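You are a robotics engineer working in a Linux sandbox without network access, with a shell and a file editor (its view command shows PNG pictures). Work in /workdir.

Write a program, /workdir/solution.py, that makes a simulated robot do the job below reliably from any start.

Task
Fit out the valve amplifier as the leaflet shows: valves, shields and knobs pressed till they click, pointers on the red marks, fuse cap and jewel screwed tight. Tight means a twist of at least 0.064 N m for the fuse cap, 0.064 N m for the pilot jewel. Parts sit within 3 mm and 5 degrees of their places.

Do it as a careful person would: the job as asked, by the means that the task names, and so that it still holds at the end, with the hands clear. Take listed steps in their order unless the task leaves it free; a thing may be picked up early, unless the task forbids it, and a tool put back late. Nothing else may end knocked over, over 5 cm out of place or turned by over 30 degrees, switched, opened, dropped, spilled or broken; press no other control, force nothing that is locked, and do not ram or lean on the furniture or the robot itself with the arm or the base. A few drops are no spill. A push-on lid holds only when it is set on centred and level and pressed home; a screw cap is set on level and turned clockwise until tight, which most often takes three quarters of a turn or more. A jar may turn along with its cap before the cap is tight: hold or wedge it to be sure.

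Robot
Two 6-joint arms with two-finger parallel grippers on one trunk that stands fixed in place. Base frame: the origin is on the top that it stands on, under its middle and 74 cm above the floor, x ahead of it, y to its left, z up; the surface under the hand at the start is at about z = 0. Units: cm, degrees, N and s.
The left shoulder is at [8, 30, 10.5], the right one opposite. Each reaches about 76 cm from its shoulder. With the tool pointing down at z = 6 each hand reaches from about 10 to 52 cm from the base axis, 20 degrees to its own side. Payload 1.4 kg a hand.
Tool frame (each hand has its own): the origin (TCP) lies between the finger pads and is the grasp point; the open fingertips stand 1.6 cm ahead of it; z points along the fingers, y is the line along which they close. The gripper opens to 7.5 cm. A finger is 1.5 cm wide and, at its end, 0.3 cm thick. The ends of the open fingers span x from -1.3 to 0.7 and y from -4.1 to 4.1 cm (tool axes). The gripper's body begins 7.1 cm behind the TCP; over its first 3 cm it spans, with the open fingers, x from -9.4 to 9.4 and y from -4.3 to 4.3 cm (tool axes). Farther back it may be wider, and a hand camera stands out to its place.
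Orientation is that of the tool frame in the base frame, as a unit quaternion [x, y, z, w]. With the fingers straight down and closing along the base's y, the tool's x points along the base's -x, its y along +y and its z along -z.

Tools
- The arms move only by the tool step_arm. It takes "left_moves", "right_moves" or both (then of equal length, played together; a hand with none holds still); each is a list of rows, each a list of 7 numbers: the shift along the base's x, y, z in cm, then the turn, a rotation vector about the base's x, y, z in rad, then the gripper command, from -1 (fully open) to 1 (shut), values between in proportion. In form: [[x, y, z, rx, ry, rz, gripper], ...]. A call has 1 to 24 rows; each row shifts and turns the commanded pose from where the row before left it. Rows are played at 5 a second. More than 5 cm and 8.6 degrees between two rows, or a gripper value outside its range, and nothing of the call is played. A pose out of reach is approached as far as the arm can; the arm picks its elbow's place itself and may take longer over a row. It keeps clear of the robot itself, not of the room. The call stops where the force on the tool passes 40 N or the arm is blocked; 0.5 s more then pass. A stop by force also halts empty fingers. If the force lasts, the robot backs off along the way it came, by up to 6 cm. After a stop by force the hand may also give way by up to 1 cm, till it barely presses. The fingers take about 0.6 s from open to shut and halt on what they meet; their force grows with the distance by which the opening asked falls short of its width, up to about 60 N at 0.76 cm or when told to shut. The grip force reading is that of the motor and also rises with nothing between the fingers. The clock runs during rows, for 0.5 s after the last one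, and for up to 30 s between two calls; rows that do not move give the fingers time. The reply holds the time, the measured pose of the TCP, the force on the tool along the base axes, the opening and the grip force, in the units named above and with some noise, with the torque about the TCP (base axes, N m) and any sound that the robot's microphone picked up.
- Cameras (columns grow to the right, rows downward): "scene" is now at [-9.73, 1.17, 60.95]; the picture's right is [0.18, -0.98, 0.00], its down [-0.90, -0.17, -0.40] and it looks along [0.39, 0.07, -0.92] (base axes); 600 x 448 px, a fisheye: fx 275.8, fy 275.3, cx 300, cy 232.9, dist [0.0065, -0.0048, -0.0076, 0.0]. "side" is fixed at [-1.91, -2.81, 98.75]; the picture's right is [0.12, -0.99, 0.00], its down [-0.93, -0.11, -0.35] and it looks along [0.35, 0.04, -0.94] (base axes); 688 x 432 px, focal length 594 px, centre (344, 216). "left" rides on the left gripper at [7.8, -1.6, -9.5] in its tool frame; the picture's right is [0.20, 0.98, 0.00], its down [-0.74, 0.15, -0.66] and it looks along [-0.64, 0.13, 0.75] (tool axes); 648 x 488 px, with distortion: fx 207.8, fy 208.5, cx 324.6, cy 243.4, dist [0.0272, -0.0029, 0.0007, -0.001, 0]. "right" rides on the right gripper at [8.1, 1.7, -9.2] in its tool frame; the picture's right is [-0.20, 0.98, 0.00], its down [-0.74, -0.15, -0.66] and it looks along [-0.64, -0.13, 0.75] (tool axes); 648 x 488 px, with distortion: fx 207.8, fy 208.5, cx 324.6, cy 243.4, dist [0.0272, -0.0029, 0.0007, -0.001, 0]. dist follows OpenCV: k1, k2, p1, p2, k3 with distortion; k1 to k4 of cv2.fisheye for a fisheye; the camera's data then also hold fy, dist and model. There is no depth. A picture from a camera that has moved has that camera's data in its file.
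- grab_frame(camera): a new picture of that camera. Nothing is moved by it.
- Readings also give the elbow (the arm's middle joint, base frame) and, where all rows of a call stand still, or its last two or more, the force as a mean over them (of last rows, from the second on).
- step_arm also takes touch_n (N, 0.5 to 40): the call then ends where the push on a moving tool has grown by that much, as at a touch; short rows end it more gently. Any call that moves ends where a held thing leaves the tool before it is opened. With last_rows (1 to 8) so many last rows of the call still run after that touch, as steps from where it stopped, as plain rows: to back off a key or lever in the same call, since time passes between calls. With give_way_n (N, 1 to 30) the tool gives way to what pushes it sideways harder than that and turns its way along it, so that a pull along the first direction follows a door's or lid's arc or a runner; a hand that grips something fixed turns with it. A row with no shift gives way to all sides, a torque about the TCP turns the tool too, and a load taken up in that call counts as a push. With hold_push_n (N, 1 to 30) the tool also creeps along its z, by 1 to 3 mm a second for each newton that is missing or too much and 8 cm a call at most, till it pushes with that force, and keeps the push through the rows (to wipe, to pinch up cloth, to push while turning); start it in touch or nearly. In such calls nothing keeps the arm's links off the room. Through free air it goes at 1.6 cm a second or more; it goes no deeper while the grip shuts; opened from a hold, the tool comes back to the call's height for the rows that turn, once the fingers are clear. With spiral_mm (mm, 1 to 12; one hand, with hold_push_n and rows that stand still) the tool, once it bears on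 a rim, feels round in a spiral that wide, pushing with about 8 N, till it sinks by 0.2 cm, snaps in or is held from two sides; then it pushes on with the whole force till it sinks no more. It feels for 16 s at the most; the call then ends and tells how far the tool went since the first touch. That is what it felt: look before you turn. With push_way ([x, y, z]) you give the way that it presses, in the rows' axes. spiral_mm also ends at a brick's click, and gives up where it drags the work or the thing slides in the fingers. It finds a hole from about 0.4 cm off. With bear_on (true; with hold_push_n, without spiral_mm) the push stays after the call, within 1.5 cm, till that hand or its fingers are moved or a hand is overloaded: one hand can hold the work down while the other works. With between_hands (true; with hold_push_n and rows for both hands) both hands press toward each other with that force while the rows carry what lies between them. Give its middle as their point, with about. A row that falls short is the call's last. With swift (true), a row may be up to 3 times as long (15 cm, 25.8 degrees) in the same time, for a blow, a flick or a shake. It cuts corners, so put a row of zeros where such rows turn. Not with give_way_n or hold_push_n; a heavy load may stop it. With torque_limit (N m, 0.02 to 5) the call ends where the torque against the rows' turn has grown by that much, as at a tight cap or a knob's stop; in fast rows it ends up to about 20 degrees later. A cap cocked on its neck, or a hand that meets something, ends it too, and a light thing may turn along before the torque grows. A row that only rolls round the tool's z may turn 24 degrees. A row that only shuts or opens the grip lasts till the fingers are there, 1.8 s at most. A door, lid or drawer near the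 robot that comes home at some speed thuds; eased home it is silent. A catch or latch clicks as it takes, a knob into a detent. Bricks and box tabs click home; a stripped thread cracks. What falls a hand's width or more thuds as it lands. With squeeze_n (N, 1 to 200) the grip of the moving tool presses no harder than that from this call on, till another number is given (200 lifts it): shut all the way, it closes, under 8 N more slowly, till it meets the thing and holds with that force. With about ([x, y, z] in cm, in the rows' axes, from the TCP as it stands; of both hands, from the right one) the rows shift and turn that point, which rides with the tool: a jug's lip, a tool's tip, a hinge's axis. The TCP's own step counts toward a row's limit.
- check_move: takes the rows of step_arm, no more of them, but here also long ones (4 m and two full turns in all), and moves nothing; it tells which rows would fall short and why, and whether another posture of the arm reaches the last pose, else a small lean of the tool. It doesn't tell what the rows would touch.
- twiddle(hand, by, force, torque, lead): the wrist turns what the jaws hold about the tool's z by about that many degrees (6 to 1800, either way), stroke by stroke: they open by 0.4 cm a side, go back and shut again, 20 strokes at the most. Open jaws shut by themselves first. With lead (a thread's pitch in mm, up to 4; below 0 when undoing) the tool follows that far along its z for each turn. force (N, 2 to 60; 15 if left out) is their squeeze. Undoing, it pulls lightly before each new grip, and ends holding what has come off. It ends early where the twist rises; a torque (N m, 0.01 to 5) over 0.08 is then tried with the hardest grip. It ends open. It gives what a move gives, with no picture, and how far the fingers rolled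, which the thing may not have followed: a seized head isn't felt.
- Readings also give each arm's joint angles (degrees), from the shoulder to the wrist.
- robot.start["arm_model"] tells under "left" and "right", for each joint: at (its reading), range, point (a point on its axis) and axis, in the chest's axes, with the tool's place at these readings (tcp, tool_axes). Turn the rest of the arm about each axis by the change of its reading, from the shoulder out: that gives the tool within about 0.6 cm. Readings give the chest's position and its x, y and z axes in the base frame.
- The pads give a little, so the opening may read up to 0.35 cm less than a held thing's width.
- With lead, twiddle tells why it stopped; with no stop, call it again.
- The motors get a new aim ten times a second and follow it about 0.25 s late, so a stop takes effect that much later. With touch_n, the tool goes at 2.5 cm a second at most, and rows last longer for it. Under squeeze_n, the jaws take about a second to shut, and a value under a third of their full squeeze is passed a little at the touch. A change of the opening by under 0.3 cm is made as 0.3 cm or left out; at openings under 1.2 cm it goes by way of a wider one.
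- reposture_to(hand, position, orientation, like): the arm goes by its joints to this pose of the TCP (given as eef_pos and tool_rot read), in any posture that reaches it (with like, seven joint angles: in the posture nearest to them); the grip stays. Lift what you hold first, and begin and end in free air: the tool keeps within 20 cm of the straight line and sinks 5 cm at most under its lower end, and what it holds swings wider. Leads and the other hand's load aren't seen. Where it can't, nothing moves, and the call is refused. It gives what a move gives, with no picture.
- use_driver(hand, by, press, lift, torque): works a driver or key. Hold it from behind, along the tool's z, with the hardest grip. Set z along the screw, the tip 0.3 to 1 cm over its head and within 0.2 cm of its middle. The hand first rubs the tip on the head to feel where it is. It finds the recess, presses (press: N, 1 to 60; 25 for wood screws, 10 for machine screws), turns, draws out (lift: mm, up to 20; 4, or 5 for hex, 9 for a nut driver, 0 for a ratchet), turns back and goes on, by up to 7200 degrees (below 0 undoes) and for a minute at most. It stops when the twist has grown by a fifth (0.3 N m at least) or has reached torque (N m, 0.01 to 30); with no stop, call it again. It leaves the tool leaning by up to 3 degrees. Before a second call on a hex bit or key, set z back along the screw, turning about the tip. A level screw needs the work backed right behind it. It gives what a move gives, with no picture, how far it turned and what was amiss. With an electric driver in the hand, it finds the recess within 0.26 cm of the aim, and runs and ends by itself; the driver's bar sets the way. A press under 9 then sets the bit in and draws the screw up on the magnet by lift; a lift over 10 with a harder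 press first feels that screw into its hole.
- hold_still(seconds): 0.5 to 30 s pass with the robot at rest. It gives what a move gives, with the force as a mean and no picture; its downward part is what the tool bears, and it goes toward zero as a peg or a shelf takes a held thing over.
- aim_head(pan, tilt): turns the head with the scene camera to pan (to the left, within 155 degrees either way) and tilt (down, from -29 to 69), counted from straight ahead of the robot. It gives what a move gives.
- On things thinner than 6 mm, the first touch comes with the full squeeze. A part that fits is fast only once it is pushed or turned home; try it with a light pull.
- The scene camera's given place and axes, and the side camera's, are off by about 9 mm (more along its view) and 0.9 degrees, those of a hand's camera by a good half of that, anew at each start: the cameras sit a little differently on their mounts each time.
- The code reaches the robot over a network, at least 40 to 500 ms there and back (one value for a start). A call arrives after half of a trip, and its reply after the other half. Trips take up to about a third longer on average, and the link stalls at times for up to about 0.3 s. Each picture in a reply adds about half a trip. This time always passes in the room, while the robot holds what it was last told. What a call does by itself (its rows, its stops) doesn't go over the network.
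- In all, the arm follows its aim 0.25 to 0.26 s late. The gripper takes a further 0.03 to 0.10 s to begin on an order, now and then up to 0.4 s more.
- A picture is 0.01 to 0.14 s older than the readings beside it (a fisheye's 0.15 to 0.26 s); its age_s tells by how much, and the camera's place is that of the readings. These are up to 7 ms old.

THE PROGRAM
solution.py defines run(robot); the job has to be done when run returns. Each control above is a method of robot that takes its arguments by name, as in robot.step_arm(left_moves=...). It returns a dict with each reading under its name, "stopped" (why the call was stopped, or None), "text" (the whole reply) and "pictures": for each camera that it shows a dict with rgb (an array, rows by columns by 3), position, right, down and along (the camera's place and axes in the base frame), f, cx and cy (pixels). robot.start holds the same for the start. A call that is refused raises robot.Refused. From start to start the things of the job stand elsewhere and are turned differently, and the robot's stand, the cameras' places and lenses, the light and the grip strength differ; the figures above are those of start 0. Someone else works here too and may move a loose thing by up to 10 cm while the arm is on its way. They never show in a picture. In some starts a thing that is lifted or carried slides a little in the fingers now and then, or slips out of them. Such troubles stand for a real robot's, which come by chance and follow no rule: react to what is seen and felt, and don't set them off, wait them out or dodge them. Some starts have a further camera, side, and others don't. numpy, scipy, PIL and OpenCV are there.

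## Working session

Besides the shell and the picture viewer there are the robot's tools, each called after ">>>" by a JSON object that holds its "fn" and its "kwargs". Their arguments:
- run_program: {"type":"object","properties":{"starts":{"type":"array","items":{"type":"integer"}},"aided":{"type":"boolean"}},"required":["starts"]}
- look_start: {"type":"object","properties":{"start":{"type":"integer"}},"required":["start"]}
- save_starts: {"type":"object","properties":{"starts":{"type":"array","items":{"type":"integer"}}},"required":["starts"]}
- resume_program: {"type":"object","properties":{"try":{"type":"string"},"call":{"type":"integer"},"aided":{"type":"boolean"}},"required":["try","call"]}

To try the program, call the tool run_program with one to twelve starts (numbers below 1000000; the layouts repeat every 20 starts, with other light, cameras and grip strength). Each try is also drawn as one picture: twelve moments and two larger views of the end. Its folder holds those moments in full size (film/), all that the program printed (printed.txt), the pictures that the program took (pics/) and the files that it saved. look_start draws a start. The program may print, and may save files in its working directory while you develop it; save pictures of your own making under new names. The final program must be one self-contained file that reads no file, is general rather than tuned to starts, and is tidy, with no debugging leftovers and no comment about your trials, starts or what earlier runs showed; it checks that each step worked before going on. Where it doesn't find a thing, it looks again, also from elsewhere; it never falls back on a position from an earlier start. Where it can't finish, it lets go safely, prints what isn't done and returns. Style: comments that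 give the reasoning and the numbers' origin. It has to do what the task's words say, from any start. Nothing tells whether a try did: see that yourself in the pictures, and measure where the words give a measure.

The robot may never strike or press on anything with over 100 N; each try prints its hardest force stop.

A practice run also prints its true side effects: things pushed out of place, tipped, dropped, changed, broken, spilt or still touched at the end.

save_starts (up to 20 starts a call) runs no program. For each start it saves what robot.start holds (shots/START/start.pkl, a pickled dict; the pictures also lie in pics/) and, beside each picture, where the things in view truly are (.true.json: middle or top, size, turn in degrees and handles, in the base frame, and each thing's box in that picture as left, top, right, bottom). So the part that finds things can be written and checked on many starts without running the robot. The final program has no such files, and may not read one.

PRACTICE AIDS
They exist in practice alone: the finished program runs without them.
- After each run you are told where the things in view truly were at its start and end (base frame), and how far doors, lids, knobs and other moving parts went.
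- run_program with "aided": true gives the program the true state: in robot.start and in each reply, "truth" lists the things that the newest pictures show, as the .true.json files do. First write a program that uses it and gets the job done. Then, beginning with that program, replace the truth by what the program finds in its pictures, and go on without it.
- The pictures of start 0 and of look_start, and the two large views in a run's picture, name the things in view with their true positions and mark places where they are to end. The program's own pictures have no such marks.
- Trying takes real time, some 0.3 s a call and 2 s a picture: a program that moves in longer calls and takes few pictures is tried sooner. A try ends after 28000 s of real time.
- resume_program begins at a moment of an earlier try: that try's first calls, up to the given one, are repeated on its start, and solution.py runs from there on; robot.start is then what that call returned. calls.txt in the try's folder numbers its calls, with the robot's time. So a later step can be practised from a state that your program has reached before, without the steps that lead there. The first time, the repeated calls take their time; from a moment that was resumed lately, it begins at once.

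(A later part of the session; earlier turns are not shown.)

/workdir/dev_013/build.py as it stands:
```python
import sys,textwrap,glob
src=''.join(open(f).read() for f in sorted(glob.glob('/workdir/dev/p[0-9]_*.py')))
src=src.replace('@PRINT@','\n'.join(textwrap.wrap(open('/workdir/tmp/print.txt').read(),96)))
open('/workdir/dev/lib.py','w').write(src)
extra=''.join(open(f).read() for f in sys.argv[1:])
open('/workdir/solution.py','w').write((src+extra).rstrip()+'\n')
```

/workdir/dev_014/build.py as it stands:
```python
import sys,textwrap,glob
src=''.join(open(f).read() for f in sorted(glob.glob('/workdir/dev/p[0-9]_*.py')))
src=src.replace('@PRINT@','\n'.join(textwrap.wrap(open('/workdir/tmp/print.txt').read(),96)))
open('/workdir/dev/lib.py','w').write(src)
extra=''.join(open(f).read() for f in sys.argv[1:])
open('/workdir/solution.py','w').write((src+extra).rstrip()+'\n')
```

```bash
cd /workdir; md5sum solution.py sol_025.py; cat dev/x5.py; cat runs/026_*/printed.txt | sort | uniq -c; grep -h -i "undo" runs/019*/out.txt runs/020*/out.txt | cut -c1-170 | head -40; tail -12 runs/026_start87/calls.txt
```

```text
ec8d6f42f6549df984c78179a6d41b3d  solution.py
ec8d6f42f6549df984c78179a6d41b3d  sol_025.py

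def undo_test(self,kind,seat):
    hand=self.hands[seat[1]<0];tilt,headings=self.screwing_arc(hand,kind,seat);over=kind.length-kind.tips
    def tool(heading,rise): return standing(seat,kind.home+THREAD+rise,heading)@kind.grip(tilt)
    def state():
        hand.look();t=nearest(kind,np.array([*seat,0]));return t and (t[1].round(2),round(float(t[2])))
    hand.travel(tool(headings[0],over+2));hand.look();hand.settle(tool(headings[0],over+.6),.1);P('UNDO before',kind.name,state())
    hand.slide(tool(headings[0],.4))
    for limit in (.064,.064,.2,.064,.064,.08):
        fine=np.linspace(headings[-1],headings[-1]+30,16)
        stroke=[hand.need_joints(tool(h,0)) for h in fine]
        hand.arrive([hand.need_joints(tool(h,0)) for h in headings]+stroke[:1],.12,3)
        hand.grip(0,30);a=heading_of(hand.true());s0=state()
        free=hand.play_joints(stroke[1:],torque_limit=limit);b=heading_of(hand.true());P('UNDO mz',D.reply[hand.side+'_moment'][2])
        hand.grip(kind.opening());P('UNDO',kind.name,limit,'free' if free else 'stopped','hand turned %.1f'%wrap(b-a),s0,state())
    hand.slide(hand.leaned(raised(hand.true(),over+1.5)))
def work(self):
    self.insist(self.prepare)
    self.steps=self.steps[9:12]
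    while self.steps:
        kind, seat = self.steps[0]
        self.insist(self.fit, kind, seat)
        if kind in SCREWED:
            self.insist(self.tighten, kind, seat)
            undo_test(self,kind,seat)
        del self.steps[0]
Job.work=work
     12 All parts are fitted.
  423 UNDO before fuse cap (array([-2.2 , 12.2 ,  0.93]), -25)
  445 UNDO fuse cap 0.064 stopped hand turned 1.4 (array([-2.2 , 12.2 ,  0.93]), -25) (array([-2.2 , 12.2 ,  0.93]), -24)
  458 UNDO fuse cap 0.08 stopped hand turned 1.8 (array([-2.2 , 12.2 ,  0.93]), -24) (array([-2.2 , 12.2 ,  0.93]), -22)
  472 UNDO fuse cap 0.1 free hand turned 28.9 (array([-2.2 , 12.2 ,  0.93]), -22) (array([-2.2 , 12.2 ,  0.93]), 7)
  486 UNDO fuse cap 0.13 free hand turned 29.1 (array([-2.2 , 12.2 ,  0.93]), 7) (array([-2.2 , 12.2 ,  0.93]), 37)
  499 UNDO fuse cap 0.17 free hand turned 29.3 (array([-2.2 , 12.2 ,  0.93]), 38) (array([-2.2 , 12.2 ,  0.93]), 68)
  816 UNDO before pilot jewel (array([ -2.2 , -12.2 ,   0.33]), -73)
  833 UNDO pilot jewel 0.064 stopped hand turned 0.7 (array([ -2.2 , -12.2 ,   0.33]), -73) (array([ -2.2 , -12.2 ,   0.33]), -73)
  845 UNDO pilot jewel 0.08 stopped hand turned 1.4 (array([ -2.2 , -12.2 ,   0.33]), -73) (array([ -2.2 , -12.2 ,   0.33]), -72)
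  858 UNDO pilot jewel 0.1 stopped hand turned 2.2 (array([ -2.2 , -12.2 ,   0.33]), -72) (array([ -2.2 , -12.2 ,   0.33]), -71)
  872 UNDO pilot jewel 0.13 free hand turned 29.9 (array([ -2.2 , -12.2 ,   0.33]), -71) (array([ -2.2 , -12.2 ,   0.33]), -44)
  885 UNDO pilot jewel 0.17 free hand turned 29.5 (array([ -2.2 , -12.2 ,   0.33]), -44) (array([ -2.2 , -12.2 ,   0.33]), -14)
  328 UNDO before fuse cap (array([-2.2 , 12.2 ,  0.93]), -15)
  346 UNDO fuse cap 0.064 stopped hand turned 0.8 (array([-2.2 , 12.2 ,  0.93]), -15) (array([-2.2 , 12.2 ,  0.93]), -14)
  356 UNDO fuse cap 0.08 stopped hand turned 1.2 (array([-2.2 , 12.2 ,  0.93]), -14) (array([-2.2 , 12.2 ,  0.93]), -13)
  368 UNDO fuse cap 0.1 free hand turned 29.3 (array([-2.2 , 12.2 ,  0.93]), -13) (array([-2.2 , 12.2 ,  0.93]), 16)
  380 UNDO fuse cap 0.13 free hand turned 29.2 (array([-2.2 , 12.2 ,  0.93]), 15) (array([-2.2 , 12.2 ,  0.93]), 44)
  392 UNDO fuse cap 0.17 free hand turned 29.3 (array([-2.2 , 12.2 ,  0.93]), 44) (array([-2.2 , 12.2 ,  0.93]), 74)
  602 UNDO before pilot jewel (array([ -2.2 , -12.2 ,   0.33]), -64)
  616 UNDO pilot jewel 0.064 stopped hand turned 1.1 (array([ -2.2 , -12.2 ,   0.33]), -64) (array([ -2.2 , -12.2 ,   0.33]), -64)
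  626 UNDO pilot jewel 0.08 stopped hand turned 5.8 (array([ -2.2 , -12.2 ,   0.33]), -64) (array([ -2.2 , -12.2 ,   0.33]), -64)
  637 UNDO pilot jewel 0.1 stopped hand turned 7.5 (array([ -2.2 , -12.2 ,   0.33]), -65) (array([ -2.2 , -12.2 ,   0.33]), -64)
  650 UNDO pilot jewel 0.13 free hand turned 29.1 (array([ -2.2 , -12.2 ,   0.33]), -64) (array([ -2.2 , -12.2 ,   0.33]), -44)
  662 UNDO pilot jewel 0.17 free hand turned 29.4 (array([ -2.2 , -12.2 ,   0.33]), -44) (array([ -2.2 , -12.2 ,   0.33]), -15)
  339 UNDO before fuse cap (array([-2.18, 12.26,  0.93]), -48)
  358 UNDO fuse cap 0.064 stopped hand turned 1.1 (array([-2.18, 12.26,  0.93]), -48) (array([-2.18, 12.26,  0.93]), -46)
  368 UNDO fuse cap 0.08 stopped hand turned 1.2 (array([-2.18, 12.26,  0.93]), -46) (array([-2.18, 12.26,  0.93]), -45)
  381 UNDO fuse cap 0.1 free hand turned 29.5 (array([-2.18, 12.26,  0.93]), -45) (array([-2.18, 12.26,  0.93]), -16)
  394 UNDO fuse cap 0.13 free hand turned 29.1 (array([-2.18, 12.26,  0.93]), -16) (array([-2.18, 12.26,  0.93]), 13)
  405 UNDO fuse cap 0.17 free hand turned 29.5 (array([-2.18, 12.26,  0.93]), 13) (array([-2.18, 12.26,  0.93]), 42)
  650 UNDO before pilot jewel (array([ -2.22, -12.15,   0.33]), -36)
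  664 UNDO pilot jewel 0.064 stopped hand turned 1.1 (array([ -2.22, -12.15,   0.33]), -36) (array([ -2.22, -12.15,   0.33]), -36)
  674 UNDO pilot jewel 0.08 stopped hand turned 1.4 (array([ -2.22, -12.15,   0.33]), -36) (array([ -2.22, -12.15,   0.33]), -35)
  689 UNDO pilot jewel 0.1 stopped hand turned 2.8 (array([ -2.22, -12.15,   0.33]), -35) (array([ -2.22, -12.15,   0.33]), -33)
  701 UNDO pilot jewel 0.13 free hand turned 29.4 (array([ -2.22, -12.15,   0.33]), -33) (array([ -2.22, -12.15,   0.33]), -5)
  714 UNDO pilot jewel 0.17 free hand turned 29.0 (array([ -2.22, -12.15,   0.33]), -5) (array([ -2.22, -12.15,   0.33]), 23)
  339 UNDO before fuse cap (array([-2.2 , 12.2 ,  0.93]), -16)
  355 UNDO mz -0.04
  357 UNDO fuse cap 0.064 stopped hand turned 1.3 (array([-2.2 , 12.2 ,  0.93]), -16) (array([-2.2 , 12.2 ,  0.93]), -15)
  365 UNDO mz 0.04
685 1449.5 s step_arm
686 1450.6 s step_arm
687 1451.7 s step_arm
688 1452.8 s step_arm
689 1454.1 s step_arm
690 1455.6 s step_arm
691 1457.5 s step_arm
692 1457.7 s grab_frame
693 1458.3 s grab_frame
694 1460.5 s step_arm
695 1464.1 s step_arm
696 1467.5 s step_arm
```

View /workdir/runs/026_start88/film.png

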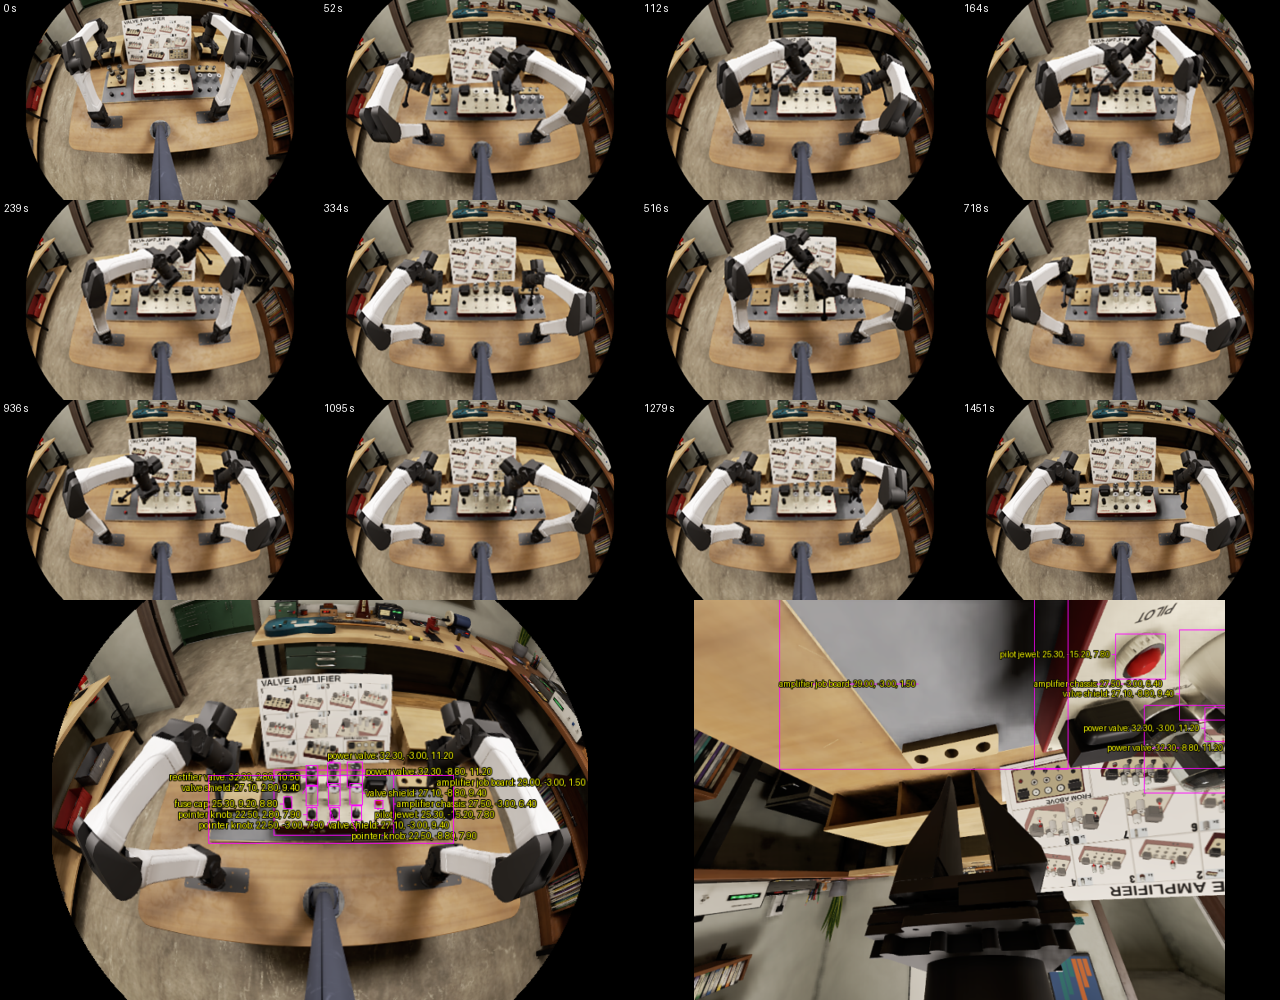

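```bash
cd /workdir && md5sum solution.py sol_025.py && wc -l solution.py && cat dev/x5.py && cat dev/build.py && cat dev/dbg.py && ls dev && ls runs | tail -30
```

```text
ec8d6f42f6549df984c78179a6d41b3d  solution.py
ec8d6f42f6549df984c78179a6d41b3d  sol_025.py
1973 solution.py

def undo_test(self,kind,seat):
    hand=self.hands[seat[1]<0];tilt,headings=self.screwing_arc(hand,kind,seat);over=kind.length-kind.tips
    def tool(heading,rise): return standing(seat,kind.home+THREAD+rise,heading)@kind.grip(tilt)
    def state():
        hand.look();t=nearest(kind,np.array([*seat,0]));return t and (t[1].round(2),round(float(t[2])))
    hand.travel(tool(headings[0],over+2));hand.look();hand.settle(tool(headings[0],over+.6),.1);P('UNDO before',kind.name,state())
    hand.slide(tool(headings[0],.4))
    for limit in (.064,.064,.2,.064,.064,.08):
        fine=np.linspace(headings[-1],headings[-1]+30,16)
        stroke=[hand.need_joints(tool(h,0)) for h in fine]
        hand.arrive([hand.need_joints(tool(h,0)) for h in headings]+stroke[:1],.12,3)
        hand.grip(0,30);a=heading_of(hand.true());s0=state()
        free=hand.play_joints(stroke[1:],torque_limit=limit);b=heading_of(hand.true());P('UNDO mz',D.reply[hand.side+'_moment'][2])
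        hand.grip(kind.opening());P('UNDO',kind.name,limit,'free' if free else 'stopped','hand turned %.1f'%wrap(b-a),s0,state())
    hand.slide(hand.leaned(raised(hand.true(),over+1.5)))
def work(self):
    self.insist(self.prepare)
    self.steps=self.steps[9:12]
    while self.steps:
        kind, seat = self.steps[0]
        self.insist(self.fit, kind, seat)
        if kind in SCREWED:
            self.insist(self.tighten, kind, seat)
            undo_test(self,kind,seat)
        del self.steps[0]
Job.work=work
import sys,textwrap,glob
src=''.join(open(f).read().strip('\n')+'\n\n\n' for f in sorted(glob.glob('/workdir/dev/p[0-9]_*.py')))
src=src.replace('@PRINT@','\n'.join(textwrap.wrap(open('/workdir/tmp/print.txt').read(),96)))
open('/workdir/dev/lib.py','w').write(src)
extra=''.join(open(f).read() for f in sys.argv[1:])
open('/workdir/solution.py','w').write((src+extra).rstrip()+'\n')


import pickle, traceback, time
np.set_printoptions(precision=2,suppress=True,linewidth=200)
OUT=open('out.txt','w');LOG=[]
KINDS={'rectifier valve':RECTIFIER,'power valve':POWER,'preamp valve':PREAMP,'valve shield':SHIELD,'mains fuse':FUSE,'fuse cap':CAP,'pilot jewel':JEWEL,'pointer knob':KNOB}
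NOM={'rectifier valve':[(2,24.5)],'power valve':[(8.5,24.5),(8.5,31)],'preamp valve':[(9,-23.5-5*k) for k in range(3)],'valve shield':[(1.5,-21.5-6.2*k) for k in range(3)]}
class D: clock=0;truth=None;T=None;n=0;job=None;reply=None;views=[];flex=False
def P(*a): __builtins__['print']('%5.0f'%D.clock,*a,file=OUT,flush=True) if isinstance(__builtins__,dict) else __builtins__.print('%5.0f'%D.clock,*a,file=OUT,flush=True)
def print(*a):
    import builtins;P('PRINT',*a);builtins.print(*a)
def true_chassis(truth):
    t=truth[0];c=np.array(t['centre'][:2]);a=t['yaw']+90;num=den=0
    for t in truth[1:]:
        if t['name'] not in NOM: continue
        p=(np.array(t['centre'][:2])-c)@yaw(a)[:2,:2];n=min(map(np.array,NOM[t['name']]),key=lambda n:np.linalg.norm(n-p))
        num+=n[0]*p[1]-n[1]*p[0];den+=n@n
    return pose([*c,PANEL_HEIGHT],yaw(a+np.degrees(num/(den or 1))))
def things(truth):
    out=[]
    for t in (truth or []) if D.T is not None else []:
        if t['name'] in KINDS:
            k=KINDS[t['name']];p=carry(inverse(D.T),t['centre'])-UP*k.length/2;a=wrap(t['yaw']+90-heading_of(D.T))
            if k is KNOB: p=p-yaw(a)[:,0]*.2
            out.append((k,p,a,t['tilt']))
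    return out
def nearest(kind,p):
    c=[t for t in things(D.truth) if t[0] is kind.becomes.becomes]
    return min(c,key=lambda t:np.linalg.norm(t[1]-p)) if c else None
class Spy:
    def __init__(s,r): s.r=r;s.start=r.start;s.Refused=r.Refused
    def __getattr__(s,n):
        def f(**k):
            D.n+=1
            try: r=getattr(s.r,n)(**k)
            except s.Refused as e: P('   ! refused',D.n,n,e);raise
            D.clock=r.get('clock',D.clock)
            if n=='grab_frame': D.truth=r.get('truth');D.pic=k['camera']
            else:
                D.reply=r;LOG.append(dict(what='call',n=D.n,name=n,clock=D.clock,**{x:r.get(x) for sd in('left','right') for x in(sd+'_eef_pos',sd+'_contact_force',sd+'_moment',sd+'_gripper_width')}))
            x=[l[:150] for l in r['text'].splitlines() if not l.startswith(('left_','right_','clock','chest','head','left joints','right joints','stops so far'))]
            if x and (n!='grab_frame' or 'heard' in r['text']): P('   !',D.n,n,x)
            return r
        return f
def wrapm(cls,name):
    def deco(f):
        old=getattr(cls,name);setattr(cls,name,lambda self,*a,**k:f(old,self,*a,**k))
    return deco
@wrapm(Hand,'look')
def _(old,self):
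    v=old(self);v.n=D.n;v.side=self.side;D.views=D.views[-4:]+[v]
    LOG.append(dict(what='view',n=D.n,side=self.side,given=v.given,frame=v.frame,marks=v.marks,fingers=v.fingers,truth=[(k.name,p,a,t) for k,p,a,t in things(D.truth)],posts=D.job.obstacles.table(()),clock=D.clock))
    return v
@wrapm(Hand,'arrive')
def _(old,self,path,*a,**k):
    n=D.n;old(self,path,*a,**k);P('    settle x%d'%(D.n-n),step_between(self.arm.forward(path[-1]),self.read)[:3],'lead',self.lead)
@wrapm(Hand,'press')
def _(old,h,goal,forces):
    r=old(h,goal,forces);P('    press %.0f'%forces[-1],(h.true()@h.held)[:3,3],np.array(D.reply[h.side+'_contact_force']),h.width,h.clicks)
    if D.flex and r and round(forces[-1]) in(14,20,26,32):
        c=h.calibration;saved=c.state.copy(),c.cover.copy(),dict(c.last_seen);before=h.true();rest=np.arange(51)[c.FIRST[h.side]:][c.REST]
        c.cover[rest,rest]+=np.r_[[.7]*3,[.05]*3]**2;v=h.look();after=h.true();c.state,c.cover,c.last_seen=saved
        tip=(h.arm.forward(h.joints)@h.held)[:3,3];t=nearest(h.part.kind,(after@h.held)[:3,3])
        P('    flex',v.marks,step_between(before,after)*[1,1,1,57.3,57.3,57.3],t and t[1:])
        LOG.append(dict(what='flex',kind=h.part.kind.name,side=h.side,marks=v.marks,before=before,after=after,held=h.held,N=forces[-1],force=D.reply[h.side+'_contact_force'],Jtip=h.arm.jacobian(h.joints,tip),Jtool=h.arm.jacobian(h.joints,h.read[:3,3]),chassis=c.chassis(),clicks=h.clicks,sag=c.state[c.FIRST[h.side]:][c.SAG],truth=t and t[1:]))
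    return r
def report(tag,job,views,kind,found,expected,score):
    t=nearest(kind,found[:3,3])
    P('  ',tag,D.n,'marks',[v.marks for v in views],'score',score,'at',found[:3,3],'moved',found[:3,3]-expected[:3,3],'tilt %.1f'%np.degrees(np.arccos(min(found[2,2],1))),'yaw %.1f'%heading_of(found),
      *(('| err',found[:3,3]-t[1],'tilt',t[3],'yaw %.1f'%t[2]) if t else ()))
    LOG.append(dict(what=tag,views=[v.n for v in views],kind=kind.name,found=found,expected=expected,score=score,truth=t and t[1:],hands=[(h.side,h.true(),h.held,h.width) for h in job.hands]))
@wrapm(Job,'sight')
def _(old,self,views,part,*a):
    f,s=old(self,views,part,*a);report('sight' if len(views)==1 else 'check',self,views,part.kind,f,part.frame,round(float(s),2));return f,s
@wrapm(Job,'measure')
def _(old,self,hand,seat):
    held=hand.held;r=old(self,hand,seat);k=hand.part.kind;f=hand.true()@hand.held;hide=self.hiding(k,np.array(seat))
    report('measure',self,D.views[-2:],k,f,hand.true()@held,np.r_[[k.shape.score([v],f[None],hide)[0] for v in D.views[-2:]],SLIPS[hand.belief.argmax()]*[1,1,57.3]]);return r
@wrapm(Job,'grasp')
def _(old,self,part,hand,kind,tilt,twist,heading,wary):
    P(' grasp',hand.side,tilt,round(heading),'SPARE %d'%twist if kind.becomes is not kind else '',part.frame[:3,3]);r=old(self,part,hand,kind,tilt,twist,heading,wary);P(' grasped',r,D.n,hand.width)
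    if r: LOG.append(dict(what='grasped',kind=part.kind.name,n=D.n,truth=None,hands=[(h.side,h.true(),h.held,h.width) for h in self.hands]))
    return r
@wrapm(Job,'has_left')
def _(old,self,view,part):
    r=old(self,view,part)
    if r: t=nearest(part.kind,part.frame[:3,3]);P('  has left',view.n,part.kind.name,part.frame[:3,3],t and t[1])
    return r
@wrapm(Job,'adopt')
def _(old,self,finds):
    old(self,finds);seen={};D.views=D.views[-(5 if any(f.frame[2,3]<-6 for f in finds) else 3):]
    for l in LOG[-19:]:
        if l['what']=='view' and l['n'] in [v.n for v in D.views]:
            for t in l['truth']: seen[t[0],tuple(t[1].round())]=t
    LOG.append(dict(what='survey',views=[v.n for v in D.views],truth=list(seen.values()),finds=[(f.kind.name,f.frame,f.score,f in self.loose) for f in finds]))
    P('survey',D.n,[v.marks for v in D.views],'; '.join('%s%s %s %.2f'%('' if f in self.loose else '~',('FALLEN%d'%heading_of(f.frame) if f.kind is FALLEN else f.kind.name.replace('valve','').strip()),f.frame[:2,3].round(1),f.score) for f in sorted(finds,key=lambda f:-f.score) if f in self.loose or f.score>.42))
@wrapm(Job,'fit')
def _(old,self,kind,seat):
    P('==',kind.name,seat,'call',D.n,'cpu %.0f'%time.process_time());return old(self,kind,seat)
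@wrapm(Job,'tighten')
def _(old,self,kind,seat):
    P('== tighten',D.n);n=len(LOG)
    try: old(self,kind,seat)
    finally:
        h=self.hands[seat[1]<0];P('   mz',np.array([l[h.side+'_moment'][2] for l in LOG[n:] if l['what']=='call' and abs(l[h.side+'_gripper_width']-2)<.3][1::2]))
        if D.T is not None: h.look();t=nearest(kind,np.array([*seat,0]));P('   after',t and t[1:])
@wrapm(Job,'set_down')
def _(old,self,hand,spot):
    P(' set_down',D.n,spot[:3,3],round(heading_of(spot)));old(self,hand,spot)
@wrapm(Job,'recover')
def _(old,self):
    P(' recover',D.n,[(h.true()[:3,3],h.width) for h in self.hands])
    if D.T is not None:
        for cam in('left','right','scene'):
            self.robot.grab_frame(camera=cam);P('   truth',cam,[(k.name,p,round(a),t) for k,p,a,t in things(D.truth) if t>3 or k is self.steps[0][0]] if self.steps else '')
    old(self)
@wrapm(Job,'__init__')
def _(old,self,robot):
    if 'truth' in robot.start: D.T=true_chassis(robot.start['truth'])
    old(self,Spy(robot));D.job=self
_run=run
def run(robot):
    try: _run(robot)
    except Exception: P(traceback.format_exc());raise
    finally: P('END',D.n,'cpu %.0f'%time.process_time());pickle.dump(LOG,open('log.pkl','wb'))
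base0.py
build.py
dbg.py
geo.py
lib.py
p1_core.py
p2_panel.py
p3_parts.py
p4_motion.py
p5_job.py
s1.py
s2.py
s3.py
s4.py
s5.py
s6.py
x1.py
x2.py
x3.py
x4.py
x5.py
x6.py
023_start48
023_start51
023_start68
023_start71
024_start0
024_start8
025_start72
025_start73
025_start74
025_start75
025_start76
025_start77
025_start78
025_start79
025_start80
025_start81
025_start82
025_start83
026_start105
026_start107
026_start108
026_start109
026_start84
026_start85
026_start86
026_start87
026_start88
026_start89
026_start90
026_start91
```

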